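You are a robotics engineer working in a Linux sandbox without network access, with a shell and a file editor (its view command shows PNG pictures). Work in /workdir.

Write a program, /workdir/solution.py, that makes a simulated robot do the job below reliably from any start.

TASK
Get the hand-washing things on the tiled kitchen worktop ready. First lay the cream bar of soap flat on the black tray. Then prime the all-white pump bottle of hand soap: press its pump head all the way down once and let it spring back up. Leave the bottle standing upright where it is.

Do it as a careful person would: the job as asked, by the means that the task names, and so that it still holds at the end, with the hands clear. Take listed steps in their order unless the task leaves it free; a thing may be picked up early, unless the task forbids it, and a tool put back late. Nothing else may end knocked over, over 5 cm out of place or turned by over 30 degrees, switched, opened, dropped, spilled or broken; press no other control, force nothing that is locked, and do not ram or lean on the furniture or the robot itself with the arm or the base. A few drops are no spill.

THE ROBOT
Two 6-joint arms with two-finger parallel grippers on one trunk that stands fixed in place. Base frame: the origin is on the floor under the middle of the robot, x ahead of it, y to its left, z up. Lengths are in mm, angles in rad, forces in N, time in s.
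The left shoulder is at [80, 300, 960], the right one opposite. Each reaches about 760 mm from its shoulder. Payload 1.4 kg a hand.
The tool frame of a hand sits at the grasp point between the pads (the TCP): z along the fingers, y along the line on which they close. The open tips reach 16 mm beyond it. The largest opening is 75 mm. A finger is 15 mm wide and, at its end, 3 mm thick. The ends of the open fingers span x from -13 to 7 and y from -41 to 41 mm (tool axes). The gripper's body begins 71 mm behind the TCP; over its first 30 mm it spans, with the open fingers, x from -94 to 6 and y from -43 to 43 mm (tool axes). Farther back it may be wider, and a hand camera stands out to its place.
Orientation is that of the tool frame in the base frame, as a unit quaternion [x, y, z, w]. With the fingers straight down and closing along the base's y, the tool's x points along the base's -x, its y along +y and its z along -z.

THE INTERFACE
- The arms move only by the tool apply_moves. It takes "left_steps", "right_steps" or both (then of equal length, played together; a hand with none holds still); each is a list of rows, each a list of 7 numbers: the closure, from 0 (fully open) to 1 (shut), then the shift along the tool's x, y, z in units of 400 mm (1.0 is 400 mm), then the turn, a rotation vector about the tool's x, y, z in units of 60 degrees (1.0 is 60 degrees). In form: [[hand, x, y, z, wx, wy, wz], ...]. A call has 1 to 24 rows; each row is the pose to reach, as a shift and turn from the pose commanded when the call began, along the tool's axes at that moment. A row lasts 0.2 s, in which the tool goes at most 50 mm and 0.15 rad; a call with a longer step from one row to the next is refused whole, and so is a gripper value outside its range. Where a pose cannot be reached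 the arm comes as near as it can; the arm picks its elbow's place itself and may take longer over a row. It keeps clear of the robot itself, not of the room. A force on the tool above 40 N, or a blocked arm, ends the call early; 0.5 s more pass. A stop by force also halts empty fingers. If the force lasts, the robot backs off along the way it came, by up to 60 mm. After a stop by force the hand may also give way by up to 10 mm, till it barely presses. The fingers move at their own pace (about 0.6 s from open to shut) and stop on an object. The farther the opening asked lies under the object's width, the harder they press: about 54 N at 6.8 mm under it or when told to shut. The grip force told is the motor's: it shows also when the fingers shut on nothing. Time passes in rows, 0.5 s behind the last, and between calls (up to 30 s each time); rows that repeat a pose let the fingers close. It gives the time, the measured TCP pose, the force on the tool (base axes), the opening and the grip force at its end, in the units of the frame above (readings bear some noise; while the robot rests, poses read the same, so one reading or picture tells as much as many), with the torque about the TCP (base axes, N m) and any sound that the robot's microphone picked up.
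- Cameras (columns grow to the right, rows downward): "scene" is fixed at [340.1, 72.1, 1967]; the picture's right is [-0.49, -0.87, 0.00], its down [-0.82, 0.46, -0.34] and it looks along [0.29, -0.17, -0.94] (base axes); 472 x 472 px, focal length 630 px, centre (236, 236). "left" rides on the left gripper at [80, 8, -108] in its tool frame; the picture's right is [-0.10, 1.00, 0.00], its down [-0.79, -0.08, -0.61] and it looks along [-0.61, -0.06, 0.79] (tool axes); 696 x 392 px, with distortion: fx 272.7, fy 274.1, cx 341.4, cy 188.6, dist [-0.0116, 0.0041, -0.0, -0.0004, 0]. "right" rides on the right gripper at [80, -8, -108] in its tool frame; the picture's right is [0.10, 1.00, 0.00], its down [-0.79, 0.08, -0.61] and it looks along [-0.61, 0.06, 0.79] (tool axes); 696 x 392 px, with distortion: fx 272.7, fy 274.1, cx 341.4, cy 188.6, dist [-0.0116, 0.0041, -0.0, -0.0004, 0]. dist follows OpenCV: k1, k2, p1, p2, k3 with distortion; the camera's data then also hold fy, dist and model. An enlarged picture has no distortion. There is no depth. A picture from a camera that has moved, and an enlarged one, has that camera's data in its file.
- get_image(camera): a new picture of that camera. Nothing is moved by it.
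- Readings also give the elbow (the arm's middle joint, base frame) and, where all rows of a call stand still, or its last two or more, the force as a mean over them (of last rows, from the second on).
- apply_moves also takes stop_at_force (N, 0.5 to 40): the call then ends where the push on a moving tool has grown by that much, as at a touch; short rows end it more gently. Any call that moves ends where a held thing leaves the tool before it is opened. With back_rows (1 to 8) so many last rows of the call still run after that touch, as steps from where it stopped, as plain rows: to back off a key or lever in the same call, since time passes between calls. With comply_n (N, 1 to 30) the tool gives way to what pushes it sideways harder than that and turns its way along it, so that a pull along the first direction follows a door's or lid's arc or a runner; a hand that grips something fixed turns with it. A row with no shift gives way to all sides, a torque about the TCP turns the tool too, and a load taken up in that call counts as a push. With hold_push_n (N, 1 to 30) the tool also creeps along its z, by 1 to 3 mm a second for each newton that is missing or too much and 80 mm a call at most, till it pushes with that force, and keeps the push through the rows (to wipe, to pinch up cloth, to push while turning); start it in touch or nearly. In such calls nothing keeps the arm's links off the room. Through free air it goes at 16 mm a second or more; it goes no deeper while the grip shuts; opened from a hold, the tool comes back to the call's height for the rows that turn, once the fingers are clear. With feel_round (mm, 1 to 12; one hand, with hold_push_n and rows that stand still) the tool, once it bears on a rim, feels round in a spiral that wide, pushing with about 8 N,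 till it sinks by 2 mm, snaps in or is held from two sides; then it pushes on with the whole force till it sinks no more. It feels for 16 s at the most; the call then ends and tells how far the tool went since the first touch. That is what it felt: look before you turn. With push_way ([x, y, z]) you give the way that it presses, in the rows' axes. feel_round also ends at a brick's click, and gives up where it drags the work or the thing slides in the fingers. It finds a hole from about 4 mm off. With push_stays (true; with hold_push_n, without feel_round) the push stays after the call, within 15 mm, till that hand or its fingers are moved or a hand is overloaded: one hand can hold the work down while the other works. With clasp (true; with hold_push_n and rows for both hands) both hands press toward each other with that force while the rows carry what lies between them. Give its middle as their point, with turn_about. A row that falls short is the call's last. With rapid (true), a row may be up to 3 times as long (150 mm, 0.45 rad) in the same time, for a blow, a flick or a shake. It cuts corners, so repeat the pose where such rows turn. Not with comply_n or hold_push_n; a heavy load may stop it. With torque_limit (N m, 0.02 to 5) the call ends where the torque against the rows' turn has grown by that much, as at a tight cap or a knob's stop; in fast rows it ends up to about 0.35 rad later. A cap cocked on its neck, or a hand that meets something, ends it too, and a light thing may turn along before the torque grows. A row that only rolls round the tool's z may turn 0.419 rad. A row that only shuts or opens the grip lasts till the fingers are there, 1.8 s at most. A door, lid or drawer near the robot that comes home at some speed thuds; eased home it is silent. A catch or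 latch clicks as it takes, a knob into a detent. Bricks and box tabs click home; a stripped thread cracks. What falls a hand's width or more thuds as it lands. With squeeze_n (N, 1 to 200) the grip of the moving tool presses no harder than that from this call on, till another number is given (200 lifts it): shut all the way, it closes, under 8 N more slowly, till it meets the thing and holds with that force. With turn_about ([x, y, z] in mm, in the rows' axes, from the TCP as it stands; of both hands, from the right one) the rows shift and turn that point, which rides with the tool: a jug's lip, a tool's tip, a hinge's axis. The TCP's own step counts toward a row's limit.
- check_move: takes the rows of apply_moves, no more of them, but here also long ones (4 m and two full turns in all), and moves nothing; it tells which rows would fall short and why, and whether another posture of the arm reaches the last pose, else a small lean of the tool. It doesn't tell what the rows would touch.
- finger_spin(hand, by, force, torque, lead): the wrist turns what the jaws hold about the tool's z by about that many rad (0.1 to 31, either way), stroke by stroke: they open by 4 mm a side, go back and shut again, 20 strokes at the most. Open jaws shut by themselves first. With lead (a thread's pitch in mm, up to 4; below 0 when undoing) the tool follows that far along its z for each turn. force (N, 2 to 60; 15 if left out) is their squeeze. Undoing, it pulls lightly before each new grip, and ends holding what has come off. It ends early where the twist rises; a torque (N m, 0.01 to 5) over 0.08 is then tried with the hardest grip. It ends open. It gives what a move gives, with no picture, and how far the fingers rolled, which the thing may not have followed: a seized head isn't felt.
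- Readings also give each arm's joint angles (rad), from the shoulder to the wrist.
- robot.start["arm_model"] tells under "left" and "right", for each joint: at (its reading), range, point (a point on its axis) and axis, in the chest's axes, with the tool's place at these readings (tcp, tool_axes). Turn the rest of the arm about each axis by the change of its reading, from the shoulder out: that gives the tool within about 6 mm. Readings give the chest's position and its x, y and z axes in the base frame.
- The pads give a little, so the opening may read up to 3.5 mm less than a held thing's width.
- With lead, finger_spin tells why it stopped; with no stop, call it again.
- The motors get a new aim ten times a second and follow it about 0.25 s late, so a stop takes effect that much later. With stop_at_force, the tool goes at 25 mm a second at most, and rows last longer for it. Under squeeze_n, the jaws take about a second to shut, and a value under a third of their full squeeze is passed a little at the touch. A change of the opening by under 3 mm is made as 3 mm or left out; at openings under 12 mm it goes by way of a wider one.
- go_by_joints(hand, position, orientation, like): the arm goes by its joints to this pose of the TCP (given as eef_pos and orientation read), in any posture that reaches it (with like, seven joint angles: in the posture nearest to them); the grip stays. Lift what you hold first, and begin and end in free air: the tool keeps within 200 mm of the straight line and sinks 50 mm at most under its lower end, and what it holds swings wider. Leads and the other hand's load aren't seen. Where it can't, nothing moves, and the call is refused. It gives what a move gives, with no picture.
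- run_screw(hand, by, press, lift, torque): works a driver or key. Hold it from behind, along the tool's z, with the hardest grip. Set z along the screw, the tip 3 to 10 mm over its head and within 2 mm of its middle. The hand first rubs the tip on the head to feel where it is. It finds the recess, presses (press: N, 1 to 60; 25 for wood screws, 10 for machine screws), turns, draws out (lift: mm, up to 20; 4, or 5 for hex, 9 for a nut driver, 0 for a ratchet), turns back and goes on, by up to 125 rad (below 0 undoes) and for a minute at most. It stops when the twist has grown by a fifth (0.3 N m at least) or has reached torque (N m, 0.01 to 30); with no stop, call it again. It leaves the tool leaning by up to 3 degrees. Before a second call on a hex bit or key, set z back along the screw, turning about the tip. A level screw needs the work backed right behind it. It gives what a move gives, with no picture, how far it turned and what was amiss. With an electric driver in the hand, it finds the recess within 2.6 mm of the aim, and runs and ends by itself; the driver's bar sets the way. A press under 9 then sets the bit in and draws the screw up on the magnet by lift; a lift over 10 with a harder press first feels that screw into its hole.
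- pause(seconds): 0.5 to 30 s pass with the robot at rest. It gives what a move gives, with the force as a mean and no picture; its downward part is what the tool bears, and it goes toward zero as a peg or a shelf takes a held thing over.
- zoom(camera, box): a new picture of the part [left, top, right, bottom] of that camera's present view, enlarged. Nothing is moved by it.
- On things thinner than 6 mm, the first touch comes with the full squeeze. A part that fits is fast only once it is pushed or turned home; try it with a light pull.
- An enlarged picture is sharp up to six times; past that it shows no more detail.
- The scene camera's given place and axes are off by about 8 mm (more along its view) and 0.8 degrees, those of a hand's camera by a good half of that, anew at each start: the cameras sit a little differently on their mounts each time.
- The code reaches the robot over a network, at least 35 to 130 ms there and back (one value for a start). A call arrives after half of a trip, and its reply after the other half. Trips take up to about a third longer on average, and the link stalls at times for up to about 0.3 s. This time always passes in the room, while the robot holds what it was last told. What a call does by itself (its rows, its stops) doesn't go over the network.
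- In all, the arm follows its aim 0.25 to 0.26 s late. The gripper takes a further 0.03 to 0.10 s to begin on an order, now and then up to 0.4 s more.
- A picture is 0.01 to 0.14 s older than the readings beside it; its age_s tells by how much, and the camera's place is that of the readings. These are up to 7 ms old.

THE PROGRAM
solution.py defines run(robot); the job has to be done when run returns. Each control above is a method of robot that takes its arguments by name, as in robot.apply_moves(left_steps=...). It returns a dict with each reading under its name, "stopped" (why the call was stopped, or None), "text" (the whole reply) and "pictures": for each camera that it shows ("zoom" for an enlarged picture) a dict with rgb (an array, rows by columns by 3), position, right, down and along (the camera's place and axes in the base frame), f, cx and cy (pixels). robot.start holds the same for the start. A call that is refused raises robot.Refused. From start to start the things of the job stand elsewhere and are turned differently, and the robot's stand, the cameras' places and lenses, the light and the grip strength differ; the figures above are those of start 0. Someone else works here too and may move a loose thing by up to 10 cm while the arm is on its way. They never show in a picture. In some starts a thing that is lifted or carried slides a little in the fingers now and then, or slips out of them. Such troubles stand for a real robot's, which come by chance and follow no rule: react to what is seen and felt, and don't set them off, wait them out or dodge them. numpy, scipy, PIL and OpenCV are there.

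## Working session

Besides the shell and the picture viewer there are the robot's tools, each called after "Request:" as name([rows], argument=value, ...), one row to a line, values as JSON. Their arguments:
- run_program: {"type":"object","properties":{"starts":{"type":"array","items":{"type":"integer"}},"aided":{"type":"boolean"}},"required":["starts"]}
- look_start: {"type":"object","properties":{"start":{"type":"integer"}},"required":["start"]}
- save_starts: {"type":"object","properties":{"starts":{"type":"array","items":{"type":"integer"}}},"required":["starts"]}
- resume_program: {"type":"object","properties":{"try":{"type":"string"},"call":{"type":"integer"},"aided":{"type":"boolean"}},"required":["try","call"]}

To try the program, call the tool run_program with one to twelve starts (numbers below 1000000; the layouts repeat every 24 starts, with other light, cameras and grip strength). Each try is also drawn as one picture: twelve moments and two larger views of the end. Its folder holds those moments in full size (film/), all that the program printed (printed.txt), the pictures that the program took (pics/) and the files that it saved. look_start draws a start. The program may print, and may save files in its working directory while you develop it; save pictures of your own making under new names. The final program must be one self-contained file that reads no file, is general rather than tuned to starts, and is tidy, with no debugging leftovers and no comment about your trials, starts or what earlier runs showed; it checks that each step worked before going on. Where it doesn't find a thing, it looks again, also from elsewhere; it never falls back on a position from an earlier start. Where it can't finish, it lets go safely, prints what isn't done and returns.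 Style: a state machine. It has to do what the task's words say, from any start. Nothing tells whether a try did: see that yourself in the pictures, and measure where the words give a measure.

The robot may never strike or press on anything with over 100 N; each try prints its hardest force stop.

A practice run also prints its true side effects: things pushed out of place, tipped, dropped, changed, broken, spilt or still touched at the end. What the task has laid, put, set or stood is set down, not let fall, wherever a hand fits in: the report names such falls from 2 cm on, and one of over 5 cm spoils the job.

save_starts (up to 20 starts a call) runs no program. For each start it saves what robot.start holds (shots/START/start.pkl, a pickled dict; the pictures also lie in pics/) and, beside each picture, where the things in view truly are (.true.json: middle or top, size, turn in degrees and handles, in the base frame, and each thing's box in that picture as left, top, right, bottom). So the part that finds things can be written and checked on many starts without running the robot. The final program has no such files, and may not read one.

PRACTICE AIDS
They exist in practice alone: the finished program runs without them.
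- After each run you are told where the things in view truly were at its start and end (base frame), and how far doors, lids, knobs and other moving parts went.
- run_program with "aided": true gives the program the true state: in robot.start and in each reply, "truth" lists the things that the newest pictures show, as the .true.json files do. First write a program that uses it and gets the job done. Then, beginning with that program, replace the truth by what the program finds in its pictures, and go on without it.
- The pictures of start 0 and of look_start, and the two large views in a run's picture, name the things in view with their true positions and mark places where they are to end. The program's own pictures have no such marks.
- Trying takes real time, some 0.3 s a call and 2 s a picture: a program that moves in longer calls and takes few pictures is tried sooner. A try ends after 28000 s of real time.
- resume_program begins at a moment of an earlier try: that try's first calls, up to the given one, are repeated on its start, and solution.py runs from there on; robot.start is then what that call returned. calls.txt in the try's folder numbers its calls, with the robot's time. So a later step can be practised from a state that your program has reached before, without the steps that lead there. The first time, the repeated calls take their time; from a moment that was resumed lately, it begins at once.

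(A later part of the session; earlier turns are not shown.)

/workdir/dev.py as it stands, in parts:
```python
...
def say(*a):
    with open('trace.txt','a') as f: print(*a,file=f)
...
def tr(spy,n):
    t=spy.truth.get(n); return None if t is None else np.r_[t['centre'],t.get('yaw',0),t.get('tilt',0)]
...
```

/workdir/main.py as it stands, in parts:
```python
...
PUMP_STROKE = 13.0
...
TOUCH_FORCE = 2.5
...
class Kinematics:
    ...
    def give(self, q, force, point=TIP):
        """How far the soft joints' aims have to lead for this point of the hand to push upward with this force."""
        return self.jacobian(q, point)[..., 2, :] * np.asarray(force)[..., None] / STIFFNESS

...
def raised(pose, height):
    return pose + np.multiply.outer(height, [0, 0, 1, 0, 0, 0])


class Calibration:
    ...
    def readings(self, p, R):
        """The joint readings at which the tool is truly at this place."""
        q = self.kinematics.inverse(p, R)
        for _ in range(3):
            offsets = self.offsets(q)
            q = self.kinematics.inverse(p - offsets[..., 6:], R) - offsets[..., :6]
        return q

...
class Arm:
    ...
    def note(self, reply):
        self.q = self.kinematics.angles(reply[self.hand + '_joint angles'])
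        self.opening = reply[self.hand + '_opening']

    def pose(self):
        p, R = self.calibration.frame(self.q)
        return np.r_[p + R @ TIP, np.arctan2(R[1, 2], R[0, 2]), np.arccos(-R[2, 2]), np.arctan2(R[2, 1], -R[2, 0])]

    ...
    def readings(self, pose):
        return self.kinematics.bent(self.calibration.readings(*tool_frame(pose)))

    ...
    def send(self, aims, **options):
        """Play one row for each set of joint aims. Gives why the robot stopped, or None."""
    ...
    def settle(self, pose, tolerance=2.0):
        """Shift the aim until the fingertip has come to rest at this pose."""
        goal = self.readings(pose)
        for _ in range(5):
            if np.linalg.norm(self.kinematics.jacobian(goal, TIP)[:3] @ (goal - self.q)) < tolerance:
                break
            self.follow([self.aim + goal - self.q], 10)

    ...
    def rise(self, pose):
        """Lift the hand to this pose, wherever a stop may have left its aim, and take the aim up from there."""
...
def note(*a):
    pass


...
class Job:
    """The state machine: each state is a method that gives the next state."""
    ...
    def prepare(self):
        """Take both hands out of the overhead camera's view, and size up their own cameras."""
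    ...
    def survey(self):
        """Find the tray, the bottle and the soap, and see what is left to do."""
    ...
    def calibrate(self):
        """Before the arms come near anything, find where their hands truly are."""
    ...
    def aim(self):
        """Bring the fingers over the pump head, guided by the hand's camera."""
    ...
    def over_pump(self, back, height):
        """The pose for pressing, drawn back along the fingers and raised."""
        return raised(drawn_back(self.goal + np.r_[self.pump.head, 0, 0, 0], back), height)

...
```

```bash
cd /workdir && cat > exp_peak.py <<'E'
import sys
sys.path.insert(0,'/workdir')
import dev,main
from main import *
def exp(robot):
    J=Job(robot); J.prepare(); J.survey(); J.calibrate(); J.survey(); J.aim(); J.touch()
    arm=J.arm; k=arm.kinematics; h=arm.hand
    def stroke(G,tag,**o):
        touch,contact=arm.pose(),J.pump.contact; g=abs(k.give(arm.q,1.0,contact)[3]); F=np.maximum(np.array(G)/g,TOUCH_FORCE)
        sunk=arm.readings(raised(touch,-np.minimum(F-TOUCH_FORCE,PUMP_STROKE-1)))
        t0=robot.pause(seconds=0.5)['clock']
        st=arm.send(sunk+k.give(sunk,-F,contact),**o); r=robot.last
        far=[l[:110] for l in r['text'].split('\n') if 'reach' in l or 'short' in l]
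        dev.say('M',tag,'F %.1f'%F.max(),'t %.2f'%(r['clock']-t0),len(F),(st or 'ok')[11:18],'mean',r.get(h+'_mean force'),(arm.pose()-touch)*dev.P6,dev.tr(robot,'hand soap bottle'),far)
        if st: arm.note(robot.pause(seconds=1))
        arm.rise(raised(touch,20)); arm.settle(J.over_pump(0,18),3); J.touch()
    up=np.linspace(0.06,0.42,9)[1:]; down=np.linspace(0.42,0.0,10)
    for top,n in (0.60,1),(0.60,2),(0.60,3):
        stroke(np.r_[up,0.42,[top]*n,down],f'{top}x{n}',rapid=True)
    for top in 0.55,0.65:
        stroke(np.r_[up,0.42,[top]*8],f'{top} hold',rapid=True)
    arm.rise(raised(arm.pose(),25))
def run(robot):
    dev.run(robot,exp)
E
cp exp_peak.py solution.py
```

```text
(no output)
```

Request:
run_program(starts=[2420,2422,2], aided=true)

```text
start 2420: the program ran to its end; ended at 184 s after 118 calls; force stops 0; side effects: none; picture: runs/062_start2420/film.png
truly, at the start (base frame, mm): bar of soap middle [691.0, 161.0, 892.0], turned 72.0 degrees; tea tray top [709.0, -28.0, 885.0], turned 12.0 degrees; hand soap pump middle [750.0, -19.0, 1050.0], slid to -0.0 (shut 0.0, open 13.0); left burner knob middle [507.0, -430.0, 780.0], turned to 0.0 degrees (shut 0.0, open 150.0); rear burner knob middle [507.0, -430.0, 700.0], turned to -0.0 degrees (shut 0.0, open 150.0); chopstick drawer middle [702.0, -61.0, 767.0], slid to 0.0 (shut 0.0, open 400.0); lacquer tray middle [709.0, -28.0, 889.0], turned 12.0 degrees; right sink cupboard door middle [523.0, 448.0, 505.0], turned to 0.0 degrees (shut 0.0, open 100.0); fish grill drawer middle [602.0, -655.0, 704.0], slid to 0.0 (shut 0.0, open 320.0)
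truly, at the end (base frame, mm): bar of soap middle [691.0, 161.0, 892.0], turned 72.0 degrees; tea tray top [709.0, -28.0, 885.0], turned 12.0 degrees; hand soap pump middle [759.0, -18.0, 1050.0], slid to -0.0 (shut 0.0, open 13.0); hand soap bottle middle [767.0, -16.0, 957.0], turned -77.0 degrees; lacquer tray middle [709.0, -28.0, 889.0], turned 12.0 degrees; chopstick drawer middle [702.0, -61.0, 767.0], slid to 0.0 (shut 0.0, open 400.0); kettle cord middle [1195.0, -86.0, 1067.0]
truly, parts that move: hand soap pump slides from 0 (shut) to 13 (open) mm: -0 at the start, -0 to 2.6 on the way, -0 at the end; left burner knob turns from 0 (shut) to 150 (open) degrees: 0 at the start, 0 to 0 on the way, 0 at the end; rear burner knob turns from 0 (shut) to 150 (open) degrees: -0 at the start, -0 to -0 on the way, -0 at the end; chopstick drawer slides from 0 (shut) to 400 (open) mm: 0 at the start, 0 to 0 on the way, 0 at the end; right sink cupboard door turns from 0 (shut) to 100 (open) degrees: 0 at the start, 0 to 0 on the way, 0 at the end; fish grill drawer slides from 0 (shut) to 320 (open) mm: 0 at the start, 0 to 0 on the way, 0 at the end

start 2422: the program ran to its end; ended at 184 s after 116 calls; force stops 0; side effects: hand soap pump is still touched; picture: runs/062_start2422/film.png
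truly, at the start (base frame, mm): bar of soap middle [688.0, 101.0, 892.0], turned -12.0 degrees; tea tray top [794.0, -136.0, 885.0], turned -77.0 degrees; hand soap pump middle [804.0, -177.0, 1050.0], slid to -0.0 (shut 0.0, open 13.0); left burner knob middle [507.0, -480.0, 780.0], turned to -0.0 degrees (shut 0.0, open 150.0); rear burner knob middle [507.0, -480.0, 700.0], turned to -0.0 degrees (shut 0.0, open 150.0); chopstick drawer middle [702.0, -111.0, 767.0], slid to 0.0 (shut 0.0, open 400.0); right sink cupboard door middle [523.0, 398.0, 505.0], turned to 0.0 degrees (shut 0.0, open 100.0); lacquer tray middle [794.0, -136.0, 889.0], turned -77.0 degrees; hand soap bottle middle [806.0, -185.0, 957.0], turned -166.0 degrees
truly, at the end (base frame, mm): bar of soap middle [688.0, 101.0, 892.0], turned -12.0 degrees; tea tray top [794.0, -136.0, 885.0], turned -76.0 degrees; hand soap pump middle [800.0, -178.0, 1050.0], slid to -0.0 (shut 0.0, open 13.0); hand soap bottle middle [802.0, -186.0, 957.0], turned -166.0 degrees; lacquer tray middle [794.0, -136.0, 889.0], turned -76.0 degrees; chopstick drawer middle [702.0, -111.0, 767.0], slid to 0.0 (shut 0.0, open 400.0); kettle plug middle [1161.0, -100.0, 985.0], turned -90.0 degrees; kettle cord middle [1195.0, -136.0, 1067.0]
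truly, parts that move: hand soap pump slides from 0 (shut) to 13 (open) mm: -0 at the start, -0 to 3.5 on the way, -0 at the end; left burner knob turns from 0 (shut) to 150 (open) degrees: -0 at the start, -0 to -0 on the way, -0 at the end; rear burner knob turns from 0 (shut) to 150 (open) degrees: -0 at the start, -0 to -0 on the way, -0 at the end; chopstick drawer slides from 0 (shut) to 400 (open) mm: 0 at the start, 0 to 0 on the way, 0 at the end; right sink cupboard door turns from 0 (shut) to 100 (open) degrees: 0 at the start, 0 to 0 on the way, 0 at the end
ng, TIP)[:3] / STIFFNESS], stride)
    ~~~~~~~~~~~^^^^^^^^^^^^^^^^^^^^^^^^^^^^^^^^^^^^^^^^^^^^^^^^^^^^^^^^^^^^^^^^^^^^^^^^^^^^^^^^^^^^^^^^^^^^^^^^^^
  File "/workdir/main.py", line 857, in follow
    raise Trouble(f'the {self.hand} arm {stopped}')
main.Trouble: the right arm stopped in row 10 (right hand): the arm was blocked (hand on something outside); the commanded pose is now the measured one

start 2: the program ran to its end; ended at 159 s after 117 calls; force stops 0; side effects: none; picture: runs/062_start2/film.png
truly, at the start (base frame, mm): bar of soap middle [627.0, 86.0, 892.0], turned -134.0 degrees; tea tray top [636.0, -260.0, 886.0], turned -77.0 degrees; hand soap pump middle [646.0, -301.0, 1051.0], slid to -0.0 (shut 0.0, open 13.0); left burner knob middle [507.0, -430.0, 780.0], turned to -0.0 degrees (shut 0.0, open 150.0); lacquer tray middle [636.0, -260.0, 890.0], turned -77.0 degrees; rear burner knob middle [507.0, -430.0, 700.0], turned to 0.0 degrees (shut 0.0, open 150.0); hand soap bottle middle [647.0, -309.0, 957.0], turned -167.0 degrees; chopstick drawer middle [702.0, -61.0, 767.0], slid to 0.0 (shut 0.0, open 400.0); right sink cupboard door middle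 [523.0, 448.0, 505.0], turned to 0.0 degrees (shut 0.0, open 100.0); fish grill drawer middle [602.0, -655.0, 704.0], slid to 0.0 (shut 0.0, open 320.0)
truly, at the end (base frame, mm): bar of soap middle [627.0, 86.0, 892.0], turned -134.0 degrees; tea tray top [636.0, -260.0, 886.0], turned -77.0 degrees; hand soap pump middle [649.0, -299.0, 1051.0], slid to -0.0 (shut 0.0, open 13.0); hand soap bottle middle [651.0, -307.0, 957.0], turned -168.0 degrees; lacquer tray middle [636.0, -260.0, 890.0], turned -77.0 degrees; chopstick drawer middle [702.0, -61.0, 767.0], slid to 0.0 (shut 0.0, open 400.0)
truly, parts that move: hand soap pump slides from 0 (shut) to 13 (open) mm: -0 at the start, -0 to 3.2 on the way, -0 at the end; left burner knob turns from 0 (shut) to 150 (open) degrees: -0 at the start, -0 to -0 on the way, -0 at the end; rear burner knob turns from 0 (shut) to 150 (open) degrees: 0 at the start, 0 to 0 on the way, 0 at the end; chopstick drawer slides from 0 (shut) to 400 (open) mm: 0 at the start, 0 to 0 on the way, 0 at the end; right sink cupboard door turns from 0 (shut) to 100 (open) degrees: 0 at the start, 0 to 0 on the way, 0 at the end; fish grill drawer slides from 0 (shut) to 320 (open) mm: 0 at the start, 0 to 0 on the way, 0 at the end
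```

```bash
cd /workdir && for d in runs/062_*; do echo == $d; grep -E '^M|Error|Troub|Refus' $d/trace.txt | cut -c1-330; done
```

```text
== runs/062_start2
M 0.6x1 F 37.5 t 2.90 20 row 12  mean None [-0.6 -1.1 -2.3 -0.   1.8  2.8] [ 648. -308.  957. -167.    0.] []
M 0.6x2 F 38.2 t 2.70 21 row 11  mean None [ 1.2  0.4 -2.3  0.1  2.5  3.6] [ 649. -308.  958. -167.    1.] []
M 0.6x3 F 38.0 t 2.90 22 row 12  mean None [-3.8 -0.3 -3.7  0.1  2.   3.4] [ 652. -307.  958. -167.    2.] []
M 0.55 hold F 35.3 t 2.90 17 row 12  mean [4.27, 1.52, 34.41] [-1.6 -1.2  0.4  0.3  2.5  3.9] [ 649. -307.  957. -168.    0.] []
M 0.65 hold F 41.5 t 2.80 17 row 12  mean [0.33, -1.76, 38.92] [ 3.3 -0.5 -2.1 -0.3  2.6  4.5] [ 656. -306.  959. -168.    5.] []
== runs/062_start2420
M 0.6x1 F 24.4 t 4.60 20  mean None [-1.5 -0.3 -0.5 -0.  -0.2  0.3] [757. -18. 957. -78.   1.] []
M 0.6x2 F 24.0 t 2.90 21 row 13  mean None [-2.2  3.6  0.1  0.4  3.2 -0.1] [763. -17. 959. -78.   4.] []
M 0.6x3 F 24.2 t 3.00 22 row 13  mean None [-11.6   0.3  -1.    0.3   2.1  -0. ] [753. -19. 958. -77.   3.] []
M 0.55 hold F 22.1 t 2.90 17 row 12  mean [-4.53, -1.45, 21.11] [1.9 3.5 3.8 0.2 4.2 0.7] [763. -16. 958. -78.   2.] []
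M 0.65 hold F 25.9 t 3.00 17 row 12  mean [-5.6, -1.55, 20.91] [-1.3  2.2  7.1  0.4  3.5  0. ] [770. -15. 958. -78.   3.] []
== runs/062_start2422
M 0.6x1 F 24.6 t 4.60 20  mean None [ 0.9  0.2 -1.8 -0.   0.2  0. ] [ 805. -185.  957. -166.    0.] []
M 0.6x2 F 24.2 t 3.00 21 row 13  mean None [ 1.1  0.2  2.5 -0.   4.   0. ] [ 812. -183.  959. -167.    5.] []
M 0.6x3 F 24.5 t 3.00 22 row 12  mean None [-7.6 -0.3 -2.8  0.1  1.4  0.1] [ 803. -185.  957. -167.    1.] []
M 0.55 hold F 22.5 t 3.00 17 row 12  mean [6.53, 1.46, 22.76] [-9.4 -3.1  3.8 -0.1  3.9 -0.1] [ 806. -185.  958. -167.    1.] []
M 0.65 hold F 26.5 t 3.00 17 row 12  mean [7.19, 0.99, 28.25] [-23.2  -5.1   3.1  -0.1   4.2   0.1] [ 795. -188.  959. -166.    6.] []
    raise Trouble(f'the {self.hand} arm {stopped}')
main.Trouble: the right arm stopped in row 10 (right hand): the arm was blocked (hand on something outside); the commanded pose is now the measured one
```

```bash
cd /workdir && ls && wc -l parts/*.py && cat parts/p1*.py
```

```text
__pycache__
build.sh
dev.py
drag.py
exp_drag.py
exp_force.py
exp_hold.py
exp_look.py
exp_peak.py
final.py
kin.py
main.py
parts
parts_push
pics
reg.py
runs
shots
solution.py
start0
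tools
view
xp.py
  218 parts/p1_base.py
  346 parts/p2_vision.py
  127 parts/p3_tiles.py
  249 parts/p4_arm.py
  381 parts/p5_plan.py
  487 parts/p6_job.py
 1808 total
"""Lay the bar of soap flat on the tray, then prime the pump bottle with one full stroke.

Places are kept in the frame of the overhead camera. Each arm is tied to that frame by
finding the worktop's tile pattern in its own camera. Lengths are in mm, angles in rad.
"""
import copy
import itertools
from dataclasses import dataclass

import cv2
import numpy as np
from scipy.optimize import least_squares, minimize
from scipy.spatial.transform import Rotation

DEG = np.pi / 180
UP = np.array([0.0, 0.0, 1.0])

# The worktop and the things on it.
TOP = 880.0
FRONT = 520.0
BACK = 1000.0
SOAP_HALF = np.array([37.5, 24.0])
SOAP_HEIGHT = 24.0
SOAP_CORNER = 10.0
SOAP_WEIGHT = 0.8
TRAY_HALF = np.array([150.0, 100.0])
TRAY_CORNER = 18.0
TRAY_FLOOR = TOP + 5
TRAY_RIM = TOP + 18
TRAY_WALL = 6.0
BOTTLE_HALF = np.array([25.0, 25.0])
BOTTLE_HEIGHT = 120.0
PUMP_HEIGHT = 172.0
PUMP_RADIUS = 11.5
SPOUT = 45.0
PUMP_STROKE = 13.0
HEAD = TRAY_FLOOR + PUMP_HEIGHT
TOUCH_FORCE = 2.5
PRESS_FORCE = 25.0
PRESS_OPENING = 8.0

# The arm: links from the shoulder to the wrist, and places in the tool frame.
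LINKS = np.array([[0.0, 0.0, 264.0], [-60.0, 0.0, 245.0], [0.0, 0.0, 74.0]])
SHOULDER = np.array([20.0, 0.0, 0.0])
WRIST_TO_TCP = np.array([44.0, 0.0, 166.0])
STIFFNESS = np.array([80e3, 80e3, 80e3, 10e3, 10e3, 10e3])  # N mm / rad
PLAY = np.radians([0.22, 0.87, 0.5, 0.37, 0.2, 0.22])  # how far friction keeps a joint behind its aim
LEAST_BEND = 0.34  # a straighter arm truly reaches no farther, and strays from its readings
SAG = 0.1  # the empty hand hangs as if it bore so many newtons
TIP = np.array([3.0, 0.0, 16.0])
UNDERSIDE = 7.0  # the x of the fingers' flat side
TAPER = 0.17  # the slope of a finger's outer side near its tip
OPENING = 75.0


class Trouble(Exception):
    """A step did not work out."""


class NotInSight(Trouble):
    """A thing was not found."""


class OutOfReach(Trouble):
    """No arm can get at a thing."""


# ---------------------------------------------------------------- geometry

def turn(axis, angle):
    """Rotation matrices about the x (0), y (1) or z (2) axis."""
    angle = np.asarray(angle, float)
    i, j = (axis + 1) % 3, (axis + 2) % 3
    R = np.zeros(angle.shape + (3, 3))
    R[..., axis, axis] = 1
    R[..., i, i] = R[..., j, j] = np.cos(angle)
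    R[..., j, i] = np.sin(angle)
    R[..., i, j] = -np.sin(angle)
    return R


def apply(R, v):
    return np.einsum('...ij,...j->...i', R, v)


def transposed(R):
    return np.swapaxes(R, -1, -2)


def matrix(rotvec):
    rotvec = np.asarray(rotvec, float)
    return Rotation.from_rotvec(rotvec.reshape(-1, 3)).as_matrix().reshape(rotvec.shape + (3,))


def rotvec(R):
    return Rotation.from_matrix(R.reshape(-1, 3, 3)).as_rotvec().reshape(R.shape[:-1])


def attitude(heading, tilt, roll=0.0):
    """Tool axes for fingers that lean by tilt from straight down toward heading."""
    return turn(2, heading) @ turn(1, np.pi - np.asarray(tilt)) @ turn(2, roll)


def level(heading):
    """The level unit vector with this heading."""
    heading = np.asarray(heading, float)
    return np.stack([np.cos(heading), np.sin(heading), 0 * heading], -1)


def half_turns(angle):
    """The angle less whole half turns, between -90 and 90 degrees."""
    return (angle + np.pi / 2) % np.pi - np.pi / 2


def combinations(*values):
    """All combinations of the values, as one flat array for each."""
    return [a.ravel() for a in np.meshgrid(*values, indexing='ij')]


def local(place, points):
    """Level coordinates of points along and across a thing at place = (x, y, yaw)."""
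    place = np.asarray(place, float)
    d = points[..., :2] - place[..., :2]
    c, s = np.cos(place[..., 2]), np.sin(place[..., 2])
    return np.stack([c * d[..., 0] + s * d[..., 1], c * d[..., 1] - s * d[..., 0]], -1)


def placed(place, points):
    """Points given relative to a thing at place = (x, y, yaw), in the base frame."""
    place = np.asarray(place, float)
    return apply(turn(2, place[..., 2]), points) + place * [1, 1, 0]


def outside(uv, half, corner):
    """Signed distance from a rectangle with rounded corners."""
    d = np.abs(uv) - half + corner
    return np.linalg.norm(np.maximum(d, 0), axis=-1) + np.minimum(d.max(-1), 0) - corner


def outline(half, corner, z=0.0, steps=4):
    """Corner points of a level rectangle with rounded corners."""
    arcs = []
    for k, sign in enumerate(([1, 1], [-1, 1], [-1, -1], [1, -1])):
        arc = corner * level((k + np.linspace(0, 1, steps)) * np.pi / 2)
        arcs.append(arc + np.r_[(half - corner) * sign, z])
    return np.concatenate(arcs)


class Kinematics:
    """Closed-form model of one arm; all joint angles are zero when it points straight up."""
    JOINTS = [0, 1, 3, 4, 5, 6]
    ZERO = np.array([0, 0, 0, 0, np.pi / 2, 0])
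    STRAIGHT = np.arctan2(-LINKS[1, 0], LINKS[1, 2])

    def __init__(self, start, hand):
        model = start['arm_model'][hand]
        mirror = np.sign(model['axis'][0][2])
        self.sign = np.array([mirror, 1, 1, 1, mirror, mirror])
        self.base = np.r_[model['point'][0][:2], model['point'][1][2]] + start['chest position']
        ends = [self.angles(end) for end in np.transpose(model['range'])]
        self.low, self.high = np.min(ends, 0), np.max(ends, 0)
        self.low[2] = self.STRAIGHT + LEAST_BEND

    def angles(self, readings):
        return (np.asarray(readings)[self.JOINTS] - self.ZERO) * self.sign

    def chain(self, q):
        """Tool place and axes, and a point on each joint's axis with its direction."""
        yaw = turn(2, q[..., 0])
        points = [np.broadcast_to(self.base, q.shape[:-1] + (3,)), self.base + yaw @ SHOULDER]
        for link, pitch in zip(LINKS, np.moveaxis(np.cumsum(q[..., 1:4], -1), -1, 0)):
            frame = yaw @ turn(1, pitch)
            points.append(points[-1] + frame @ link)
        R = frame @ turn(0, q[..., 4]) @ turn(2, q[..., 5])
        axes = [yaw[..., 2]] + 3 * [yaw[..., 1]] + [frame[..., 0], R[..., 2]]
        return points[-1] + R @ WRIST_TO_TCP, R, np.stack(points + points[-1:], -2), np.stack(axes, -2)

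    def forward(self, q):
        return self.chain(q)[:2]

    def jacobian(self, q, point=np.zeros(3)):
        p, R, points, axes = self.chain(q)
        lever = (p + apply(R, point))[..., None, :] - points
        return transposed(np.concatenate([np.cross(axes, lever), axes], -1))

    def inverse(self, p, R):
        """Joint angles for a tool pose, with the elbow up; straight where it is too far."""
        wrist = p - R @ WRIST_TO_TCP - self.base
        yaw = np.arctan2(wrist[..., 1], wrist[..., 0])
        M = turn(2, -yaw) @ R
        pitch = np.arctan2(M[..., 0, 2], M[..., 2, 2]) % (2 * np.pi)
        swing = -np.arcsin(np.clip(M[..., 1, 2], -1, 1))
        roll = np.arctan2(M[..., 1, 0], M[..., 1, 1])
        out = np.hypot(wrist[..., 0], wrist[..., 1]) - SHOULDER[0] - LINKS[2, 2] * np.sin(pitch)
        rise = wrist[..., 2] - LINKS[2, 2] * np.cos(pitch)
        upper, fore = np.linalg.norm(LINKS[:2], axis=1)
        bend = np.arccos(np.clip((out ** 2 + rise ** 2 - upper ** 2 - fore ** 2) / (2 * upper * fore), -1, 1))
        shoulder = np.arctan2(out, rise) - np.arctan2(fore * np.sin(bend), upper + fore * np.cos(bend))
        elbow = bend + self.STRAIGHT
        return np.stack([yaw, shoulder, elbow, pitch - shoulder - elbow, swing, roll], -1)

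    def bent(self, q):
        """The posture with the elbow kept from straight and the hand's height and attitude as they are."""
        return q + np.multiply.outer(np.maximum(self.low[2] - q[..., 2], 0), [0, -0.49, 1, -0.51, 0, 0])

    def give(self, q, force, point=TIP):
        """How far the soft joints' aims have to lead for this point of the hand to push upward with this force."""
        return self.jacobian(q, point)[..., 2, :] * np.asarray(force)[..., None] / STIFFNESS

    def slack(self, q):
        """How far the joints are from their limits."""
        return np.minimum(q - self.low, self.high - q).min(-1)

    def bearing(self, p):
        return np.arctan2(p[..., 1] - self.base[1], p[..., 0] - self.base[0])

    def distance(self, p):
        return np.linalg.norm(p[..., :2] - self.base[:2], axis=-1)
```

```bash
cd /workdir && cat parts/p5*.py
```

```text
# ---------------------------------------------------------------- keeping clear

def both(a, b):
    """Signed distance from a solid bounded by two distances that stand square to each other."""
    return np.hypot(np.maximum(a, 0), np.maximum(b, 0)) + np.minimum(np.maximum(a, b), 0)


@dataclass
class Layout:
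    """Where the things are, each as (x, y, yaw), and the height of what the soap lies on."""
    tray: np.ndarray
    bottle: np.ndarray
    soap: np.ndarray = None
    soap_base: float = TOP

    def off_tray(self, points):
        return outside(local(self.tray, points), TRAY_HALF, TRAY_CORNER)

    def off_bottle(self, points):
        return outside(local(self.bottle, points), BOTTLE_HALF, 7)

    def gap(self, points, touching=()):
        """How far these points are from all things but those named, less a margin for each."""
        z = points[..., 2]
        tray, axis = self.off_tray(points), np.linalg.norm(points[..., :2] - self.bottle[:2], axis=-1)
        gaps = {'top': both(FRONT - 20 - points[..., 0], z - TOP) - 1,
                'floor': both(tray, z - TRAY_FLOOR) - 1,
                'rim': both(np.abs(tray + 3) - 3, z - TRAY_RIM) - 2,
                'bottle': both(self.off_bottle(points), z - TRAY_FLOOR - BOTTLE_HEIGHT - 10) - 10,
                'pump': both(axis - SPOUT - 4, np.abs(z - HEAD + 15) - 15) - 8}
        if self.soap is not None:
            gaps['soap'] = both(outside(local(self.soap, points), SOAP_HALF - 9, 1),
                                np.abs(z - self.soap_base - SOAP_HEIGHT / 2) - 3) - 9 - 4
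        return np.min([gap for name, gap in gaps.items() if name not in touching], 0)

    def clearance(self, arm, poses, balls, touching=()):
        """The least gap of the hand and the forearm in each of these poses."""
        p, R, joints, _ = arm.kinematics.chain(arm.joints(poses))
        shares = np.linspace(0.4, 1, 4)[:, None]
        forearm = joints[..., 2:3, :] * (1 - shares) + joints[..., 3:4, :] * shares
        centres = np.concatenate([p[..., None, :] + balls[:, :3] @ transposed(R), forearm], -2) + arm.base_offset()
        return (self.gap(centres, touching) - np.r_[balls[:, 3], np.full(4, FOREARM_RADIUS)]).min(-1)


def soap_outline(places):
    corners = outline(SOAP_HALF, SOAP_CORNER, steps=3)
    return placed(np.asarray(places)[..., None, :], np.r_[corners, (corners[2::3] + np.roll(corners[::3], -1, 0)) / 2])


def strain(arm, poses):
    """A cost for poses near the end of the arm's reach; infinite beyond it."""
    slack = arm.kinematics.slack(arm.joints(poses))
    return np.where(slack > 0.04, 14 * np.maximum(0.24 - slack, 0), np.inf)


def cheapest(costs, further, batch=100):
    """The index and total of the least cost, with further(indices) added to it; or (None, inf)."""
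    order = np.argsort(costs)[:np.isfinite(costs).sum()]
    best, least = None, np.inf
    for first in range(0, len(order), batch):
        indices = order[first:first + batch]
        if costs[indices[0]] >= least:
            break
        totals = costs[indices] + further(indices)
        if totals.min() < least:
            best, least = indices[totals.argmin()], totals.min()
    return best, least


def crowding(clearance, wanted):
    return np.where(clearance >= 0, 3 * np.maximum(1 - clearance / wanted, 0), np.inf)


LOW_THINGS = ['top', 'floor', 'rim', 'soap']
SWINGS = np.radians([0, -4, 4])
DISTANCES = np.arange(780, 399, -20)


def withdrawn(arm, poses, distance, swing=0.0):
    """The poses drawn in toward the shoulder to at most this distance, and swung round it."""
    bearing = arm.kinematics.bearing(poses) + swing
    points = np.minimum(arm.kinematics.distance(poses), distance)[..., None] * level(bearing)
    return poses_at(points + arm.kinematics.base * [1, 1, 0] + poses[..., :3] * UP,
                    poses[..., 3] + swing, poses[..., 4], poses[..., 5])


def way_out(arm, layout, poses, balls):
    """The gap to the bottle in the best lane by which the hand can be drawn in from each of these poses."""
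    lanes = withdrawn(arm, poses[:, None, None], DISTANCES, SWINGS[:, None])
    return layout.clearance(arm, lanes, balls, LOW_THINGS).min(-1).max(-1)


def find_route(arm, layout, goal, hold=None):
    """Poses that lead the hand to the goal round the bottle; with the soap, low and over the worktop."""
    start, balls = arm.pose(), hand_balls(arm.opening) if hold is None else hold.balls(arm.opening)
    distance, rise, first, last = combinations(DISTANCES, [0] if hold else [0, 25, 60, 120], SWINGS, SWINGS)
    legs = [withdrawn(arm, raised(end, rise), limit, swing) for end, limit, swing in
            ((start, np.inf, first), (start, distance, first), (goal, distance, last), (goal, np.inf, last))]
    routes = np.stack(np.broadcast_arrays(start, *legs, goal), 1)
    least_gap = min(layout.clearance(arm, np.array([start, goal]), balls, LOW_THINGS).min(), 0) - 1

    def further(k):
        poses = np.array([line(route, 14) for route in routes[k]])
        apart = np.min([np.linalg.norm(poses[..., :3] - end[:3], axis=-1) for end in (start, goal)], 0)
        beside = layout.clearance(arm, poses, balls, LOW_THINGS)
        gaps = beside if hold else layout.clearance(arm, poses, balls)
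        costs = np.maximum(np.minimum(0.5 * apart, 15 if hold else 30) - gaps, 0).max(1)
        if hold:
            costs += np.clip(np.minimum(FRONT - poses[..., 0], layout.off_tray(poses) + 10), 0, 30).max(1)
        stretched = (arm.kinematics.slack(arm.joints(poses)) < 0) & (apart > 20)
        return np.where((beside < least_gap).any(1), np.inf, costs + 30 * stretched.any(1))

    best, _ = cheapest(np.linalg.norm(np.diff(routes[..., :3], axis=1), axis=-1).sum(1) / 100, further, 40)
    if best is None:
        raise Trouble(f'there is no way for the {arm.hand} arm')
    return routes[best, 1:]


# ---------------------------------------------------------------- planning the moves

LOOKOUT_BOXES = [[left, 0, left + 300, 170] for left in (60, 198, 336)]


def plan_lookouts(arm):
    """Poses before the worktop's edge from which the hand's camera looks over it, under the fingers."""
    tips = [[FRONT - 50, y * np.sign(arm.kinematics.base[1]), TOP + 190] for y in (220, 80)]
    return poses_at(np.array(tips), arm.kinematics.bearing(np.array(tips)), 32 * DEG)


def plan_survey(arm, layout, tiles):
    """Poses well clear of everything from which the hand's camera sees many tiles, the best first."""
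    bearing, distance, tilt = combinations(np.arange(-45, 46, 5) * DEG, np.arange(500, 621, 20), np.radians([25, 35]))
    tips = arm.kinematics.base * [1, 1, 0] + distance[:, None] * level(bearing) + (TOP + 75) * UP
    poses = poses_at(tips, bearing, tilt)
    poses = poses[(strain(arm, poses) == 0) & (layout.clearance(arm, poses, hand_balls(OPENING)) > 45)]
    points = tiles.points[::12, ::12].reshape(-1, 3)
    points = points[tiles.room(points) > 15]
    counts = []
    for p, R in zip(*tool_frame(poses)):
        view = arm.first_view.moved(p + R @ arm.camera_place, R @ arm.first_view.R)
        counts.append(tiles.in_sight(view, points).sum())
    return poses[np.argsort(counts)[::-1]]


@dataclass
class Hold:
    """How the soap is held: the fingers' tilt, and their tips' place along it and above its underside."""
    tilt: float
    along: float
    cost: float
    height: float = 5.0

    def poses(self, places, base, skew=0.0, lean=0.0):
        """The poses that hold the soap at these places; their yaw points away from the arm."""
        tips = placed(places, np.array([self.along, 0, self.height])) + np.multiply.outer(base, UP)
        return poses_at(tips, places[..., 2] + skew, self.tilt + lean)

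    def balls(self, opening):
        """The hand with the soap in it."""
        soap = np.transpose(combinations([-25, 0, 25], [-12, 12], [12])) - [self.along, 0, self.height]
        return np.r_[hand_balls(opening), np.c_[soap @ attitude(0, self.tilt) + TIP, np.full(6, 13)]]


HOLDS = [Hold(36 * DEG, -3, 0), Hold(28 * DEG, -3, 0), Hold(42 * DEG, -4, 0.5), Hold(20 * DEG, -2, 1),
         Hold(46 * DEG, -8, 2), Hold(48 * DEG, -14, 4), Hold(49 * DEG, -19, 7)]


def drawn_back(poses, distance):
    """The poses drawn back along the fingers."""
    back = -distance * tool_frame(poses)[1][..., 2]
    return poses + np.concatenate([back, 0 * back], -1)


def plan_grasp(arm, layout, hold):
    """The pose in which this arm takes the soap with this hold, and its cost."""
    bearing = arm.kinematics.bearing(layout.soap)
    skew, rise = combinations(np.radians([0, -6, 6, -12, 12]), [0, 3, 6, 10, 14])
    place = np.r_[layout.soap[:2], bearing + half_turns(layout.soap[2] - bearing)]
    poses = hold.poses(np.tile(place, (len(skew), 1)), layout.soap_base + rise, skew)
    balls = hand_balls(OPENING)

    def further(k):
        gaps = [layout.clearance(arm, drawn_back(poses[k], back), balls, ['soap']) for back in (0, 20, 50)]
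        lane = way_out(arm, layout, raised(poses[k], 30), hold.balls(OPENING))
        return crowding(np.min(gaps, 0), 1) + crowding(lane, 8)

    costs = hold.cost + (skew / (7 * DEG)) ** 2 + rise + strain(arm, poses)
    on_rim = np.ptp(np.sign(layout.off_tray(soap_outline(place)) + 3)) > 0
    best, cost = cheapest(np.where(on_rim | (rise <= 3), costs, np.inf), further)
    return (None if best is None else poses[best]), cost


def plan_put(arm, layout, hold, places, base, costs):
    """The best of these places to lay the held soap down at: the pose, the place and the cost."""
    options = [(0, 0), (0, 3), (4, 0), (4, 4), (7, 5), (9, 9)]
    lean, rise = np.repeat(options, len(places), 0).T
    places, costs = np.tile(places, (len(options), 1)), np.tile(costs, len(options))
    poses = hold.poses(places, base + rise, lean=lean * DEG)
    opening = 2 * SOAP_HALF[1] + LEEWAY - 1

    def further(k):
        gaps = [layout.clearance(arm, moved, hand_balls(opening), ['soap', 'floor'])
                for moved in (poses[k], raised(poses[k], 30), drawn_back(poses[k], 50))]
        costs = crowding(np.min(gaps, 0), 3)
        free = np.isfinite(costs)
        costs[free] += crowding(way_out(arm, layout, raised(poses[k][free], 30), hold.balls(opening)), 8)
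        return costs

    best, cost = cheapest(costs + 0.7 * lean + 0.5 * rise + strain(arm, raised(poses, 10)), further)
    return (None, None, cost) if best is None else (poses[best], places[best], cost)


def places_before(arm, points, turns):
    """Soap places at these points, turned by each of these angles from the arm's bearing."""
    yaws = arm.kinematics.bearing(points)[:, None] + turns
    return np.c_[np.repeat(points[:, :2], len(turns), 0), yaws.ravel()]


def plan_put_on_tray(arm, layout, hold):
    points = placed(layout.tray, np.transpose(combinations(np.arange(-117, 118, 6), np.arange(-66, 67, 4), [0])))
    places = places_before(arm, points[arm.kinematics.distance(points) < 750], np.arange(-40, 41, 10) * DEG)
    edges = soap_outline(places)
    inside = -layout.off_tray(edges).max(-1, initial=-np.inf) - TRAY_WALL
    apart = layout.off_bottle(edges).min(-1, initial=np.inf)
    costs = np.maximum(20 - inside, 0) ** 2 / 25 + np.maximum(40 - apart, 0) ** 2 / 130
    costs += np.linalg.norm(places[:, :2] - layout.soap[:2], axis=1) / 200
    usable = (inside > 2) & (apart > 6)
    return plan_put(arm, layout, hold, places[usable], TRAY_FLOOR, costs[usable])


class Handiness:
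    """Judges how well the soap lies for being taken: in mm beyond an easy reach, so less is better."""
    TURNS = np.arange(0, 91, 5) * DEG

    def __init__(self, arms, layout, tiles):
        self.arms, self.layout, self.tiles = arms, layout, tiles
        tray_costs = [min(hold.cost + plan_put_on_tray(arm, layout, hold)[2] for hold in HOLDS[2::2]) for arm in arms]
        if not np.isfinite(min(tray_costs)):
            raise OutOfReach('no place on the tray is within reach')
        self.placers = [arm for arm, cost in zip(arms, tray_costs) if cost <= min(tray_costs) + 6]
        kinematics, distances = arms[0].kinematics, np.arange(350, 760, 2.0)
        turns, distance = np.meshgrid(self.TURNS, distances, indexing='ij')
        places = np.dstack([kinematics.base[0] + distance, kinematics.base[1] + 0 * distance, turns])
        slack = kinematics.slack(kinematics.inverse(*tool_frame(HOLDS[4].poses(places, TOP))))
        self.reach = np.where(slack > 0.1, distance, distances[0]).max(1)

    def overreach(self, arm, places):
        """How far the soap lies beyond where this arm takes it easily, turned as it is."""
        turned = np.abs(half_turns(places[..., 2] - arm.kinematics.bearing(places)))
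        return arm.kinematics.distance(places) - np.interp(turned, self.TURNS, self.reach)

    def hindrance(self, arm, places):
        """How much the tray is in the way of the hand, which lies low on the arm's side of the soap."""
        hand = places - 110 * level(arm.kinematics.bearing(places))
        return np.clip(70 - self.layout.off_tray(hand), 0, 60) * np.clip(self.overreach(arm, places) / 80, 0.2, 1)

    def room(self, places):
        """How far the soap lies from the tray and from the ends of the tiles."""
        edges = soap_outline(places)
        return np.minimum(self.tiles.room(edges), self.layout.off_tray(edges)).min(-1)

    def __call__(self, places, arms):
        costs = [np.maximum(self.overreach(arm, places), -35) + self.hindrance(arm, places)
                 + 12 * (arm not in self.placers) for arm in arms]
        beside_tray = self.layout.off_tray(soap_outline(places)).min(-1)
        return np.min(costs, 0) + np.maximum(25 - beside_tray, 0)


def plan_put_on_tiles(arm, layout, hold, handiness):
    """A place on the tiles from which an arm that reaches the tray can take the soap."""
    points = np.transpose(combinations(np.arange(FRONT + 30, 700, 10), np.arange(-330, 330, 10), [0]))
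    places = places_before(arm, points, np.arange(-60, 61, 10) * DEG)
    room = handiness.room(places)
    places, room = places[room > 8], room[room > 8]
    costs = (handiness(places, handiness.placers) + 35) / 5 + np.maximum(25 - room, 0) / 5
    costs += np.linalg.norm(places[:, :2] - layout.soap[:2], axis=1) / 200
    return plan_put(arm, layout, hold, places, TOP, costs)


DRAG_FORCE = 4.5
DRAG_FRICTION = 1.3
DRAG_LENGTHS = np.arange(20, 161, 10.0)


def top_edges(soap):
    """Points along the four rounded edges of the soap's top, the headings they face, and their way to a corner."""
    half = SOAP_HALF - 7.5
    sides = [(k * np.pi / 2, half[k % 2], along, half[1 - k % 2] - abs(along)) for k in range(4)
             for along in np.linspace(-1, 1, 17 if k % 2 else 7) * (half[1 - k % 2] - 4)]
    facing, out, along, to_corner = np.transpose(sides)
    points = apply(turn(2, facing), np.c_[out, along, np.full(len(out), TOP + SOAP_HEIGHT)])
    return placed(soap, points), facing + soap[2], to_corner


def hooks(arm, layout):
    """Poses with the lower of the shut fingers sloping down over a far edge of the soap.

    Gives the poses, the points of the edge, the headings in which those face, and costs.
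    """
    points, facings, to_corner = top_edges(layout.soap)
    edge, swing, tilt, roll, beyond = combinations(range(len(points)), np.arange(-35, 36, 5) * DEG,
                                                   np.arange(54, 77, 2) * DEG, np.radians([-84, 84]), [16, 11, 7, 4])
    heading = arm.kinematics.bearing(layout.soap) + swing
    contact = np.c_[np.full(len(edge), UNDERSIDE), -np.sign(roll) * (1.4 + TAPER * beyond), TIP[2] - beyond]
    poses = poses_at(points[edge] + apply(attitude(heading, tilt, roll), TIP - contact), heading, tilt, roll)
    across = np.cos(facings[edge] - heading)
    slope = (np.pi / 2 - tilt - TAPER) / np.maximum(across, 0.3)
    costs = (np.maximum(0.33 - slope, 0) / 0.06) ** 2 + ((16 - beyond) / 3) ** 2 + 6 * (1 - across) + strain(arm, poses)
    costs += np.maximum(7 - to_corner[edge], 0) ** 2
    usable = (across > 0.35) & np.isfinite(costs)
    return poses[usable], points[edge][usable], facings[edge][usable], costs[usable]


def plan_drag(arm, layout, handiness):
    """The drag that leaves the soap handiest: first pose, last pose and cost."""
    soap, balls = layout.soap, hand_balls(0)
    poses, points, facings, costs = hooks(arm, layout)
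    usable = layout.clearance(arm, raised(poses, -3), balls, ['soap']) >= 0
    poses, points, facings, costs = poses[usable], points[usable], facings[usable], costs[usable]
    headings = np.arange(0, 360, 10) * DEG
    shifts = DRAG_LENGTHS[:, None] * level(headings)[:, None]
    cramped = np.maximum.accumulate(np.maximum(min(handiness.room(soap) - 1, 10) - handiness.room(soap + shifts), 0), 1)
    outcomes = handiness(soap + shifts, handiness.arms) + 10 * cramped + 0.06 * DRAG_LENGTHS
    outcomes[outcomes > max(handiness(soap, handiness.arms) - 5, 30)] = np.inf
    slant = np.abs((headings - facings[:, None]) % (2 * np.pi) - np.pi)
    aside = local(np.c_[np.tile(soap[:2], (len(headings), 1)), headings], points[:, None])[..., 1]
    costs = np.where(slant < 36 * DEG, costs[:, None] + (slant / (12 * DEG)) ** 2 + (aside / 8) ** 2, np.inf)
    costs = 2 * costs[..., None] + outcomes

    def ends(k):
        hook, heading, length = np.unravel_index(k, costs.shape)
        return poses[hook], poses[hook] + np.pad(shifts[heading, length], [(0, 0)] * np.ndim(k) + [(0, 3)])

    def further(k):
        first, last = ends(k)
        way = first + np.multiply.outer(np.linspace(0, 1, 7), last - first)
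        costs = 2 * crowding(layout.clearance(arm, raised(way, -3), balls, ['soap']).min(0), 6)
        costs += np.where(np.isfinite(strain(arm, way)).all(0), 0, np.inf)
        free = np.isfinite(costs)
        for end in first[free], last[free]:
            costs[free] += crowding(way_out(arm, layout, raised(end, 20), balls), 8)
        return costs

    best, cost = cheapest(costs.ravel(), further, 300)
    return (None, None, cost) if best is None else (*ends(best), cost)


def press_force(arm, q, contact):
    """The force to press with: as much as any pump needs, as far as the soft wrist can give it.

    A wrist that stays 0.45 rad from its aim counts as blocked; it goes near that only where force is scarce.
    """
    per_newton = np.abs(arm.kinematics.give(q, 1.0, contact)[..., 3])
    return np.minimum(PRESS_FORCE, np.interp(per_newton, [0.016, 0.025], [0.40, 0.44]) / per_newton)


def plan_press(arm, layout, head):
    """The pose with the fingers lying flat across the pump head, and its cost.

    The nearer the wrist is to the pump, the harder the hand can press; so the fingers reach
    well past the head, and come from the side if the arm is long enough for that.
    """
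    swing, tilt, beyond = combinations(np.arange(-55, 56, 5), np.arange(88, 97, 2), np.arange(0, 39, 2))
    contact = np.c_[np.full(len(tilt), UNDERSIDE), 0 * tilt, TIP[2] - beyond]
    heading = arm.kinematics.bearing(head) + swing * DEG
    poses = poses_at(head + apply(attitude(heading, tilt * DEG), TIP - contact), heading, tilt * DEG)
    poses = raised(poses, PUMP_RADIUS * np.abs(tilt - 90) * DEG)
    weak = (PRESS_FORCE - press_force(arm, arm.joints(poses), contact)) ** 2 / 7
    costs = weak + (swing / 50) ** 2 + ((tilt - 88) / 6) ** 2 + ((beyond - 30) / 16) ** 2
    costs += strain(arm, raised(poses, 8))
    balls = hand_balls(PRESS_OPENING)

    def further(k):
        stops = raised(poses[k], -PUMP_STROKE), raised(drawn_back(poses[k], 110), 15)
        gaps = [layout.clearance(arm, stop, balls, ['pump']) for stop in stops]
        return crowding(np.min(gaps, 0), 15) + strain(arm, stops[1])

    best, cost = cheapest(costs, further)
    return (None if best is None else poses[best]), cost
```

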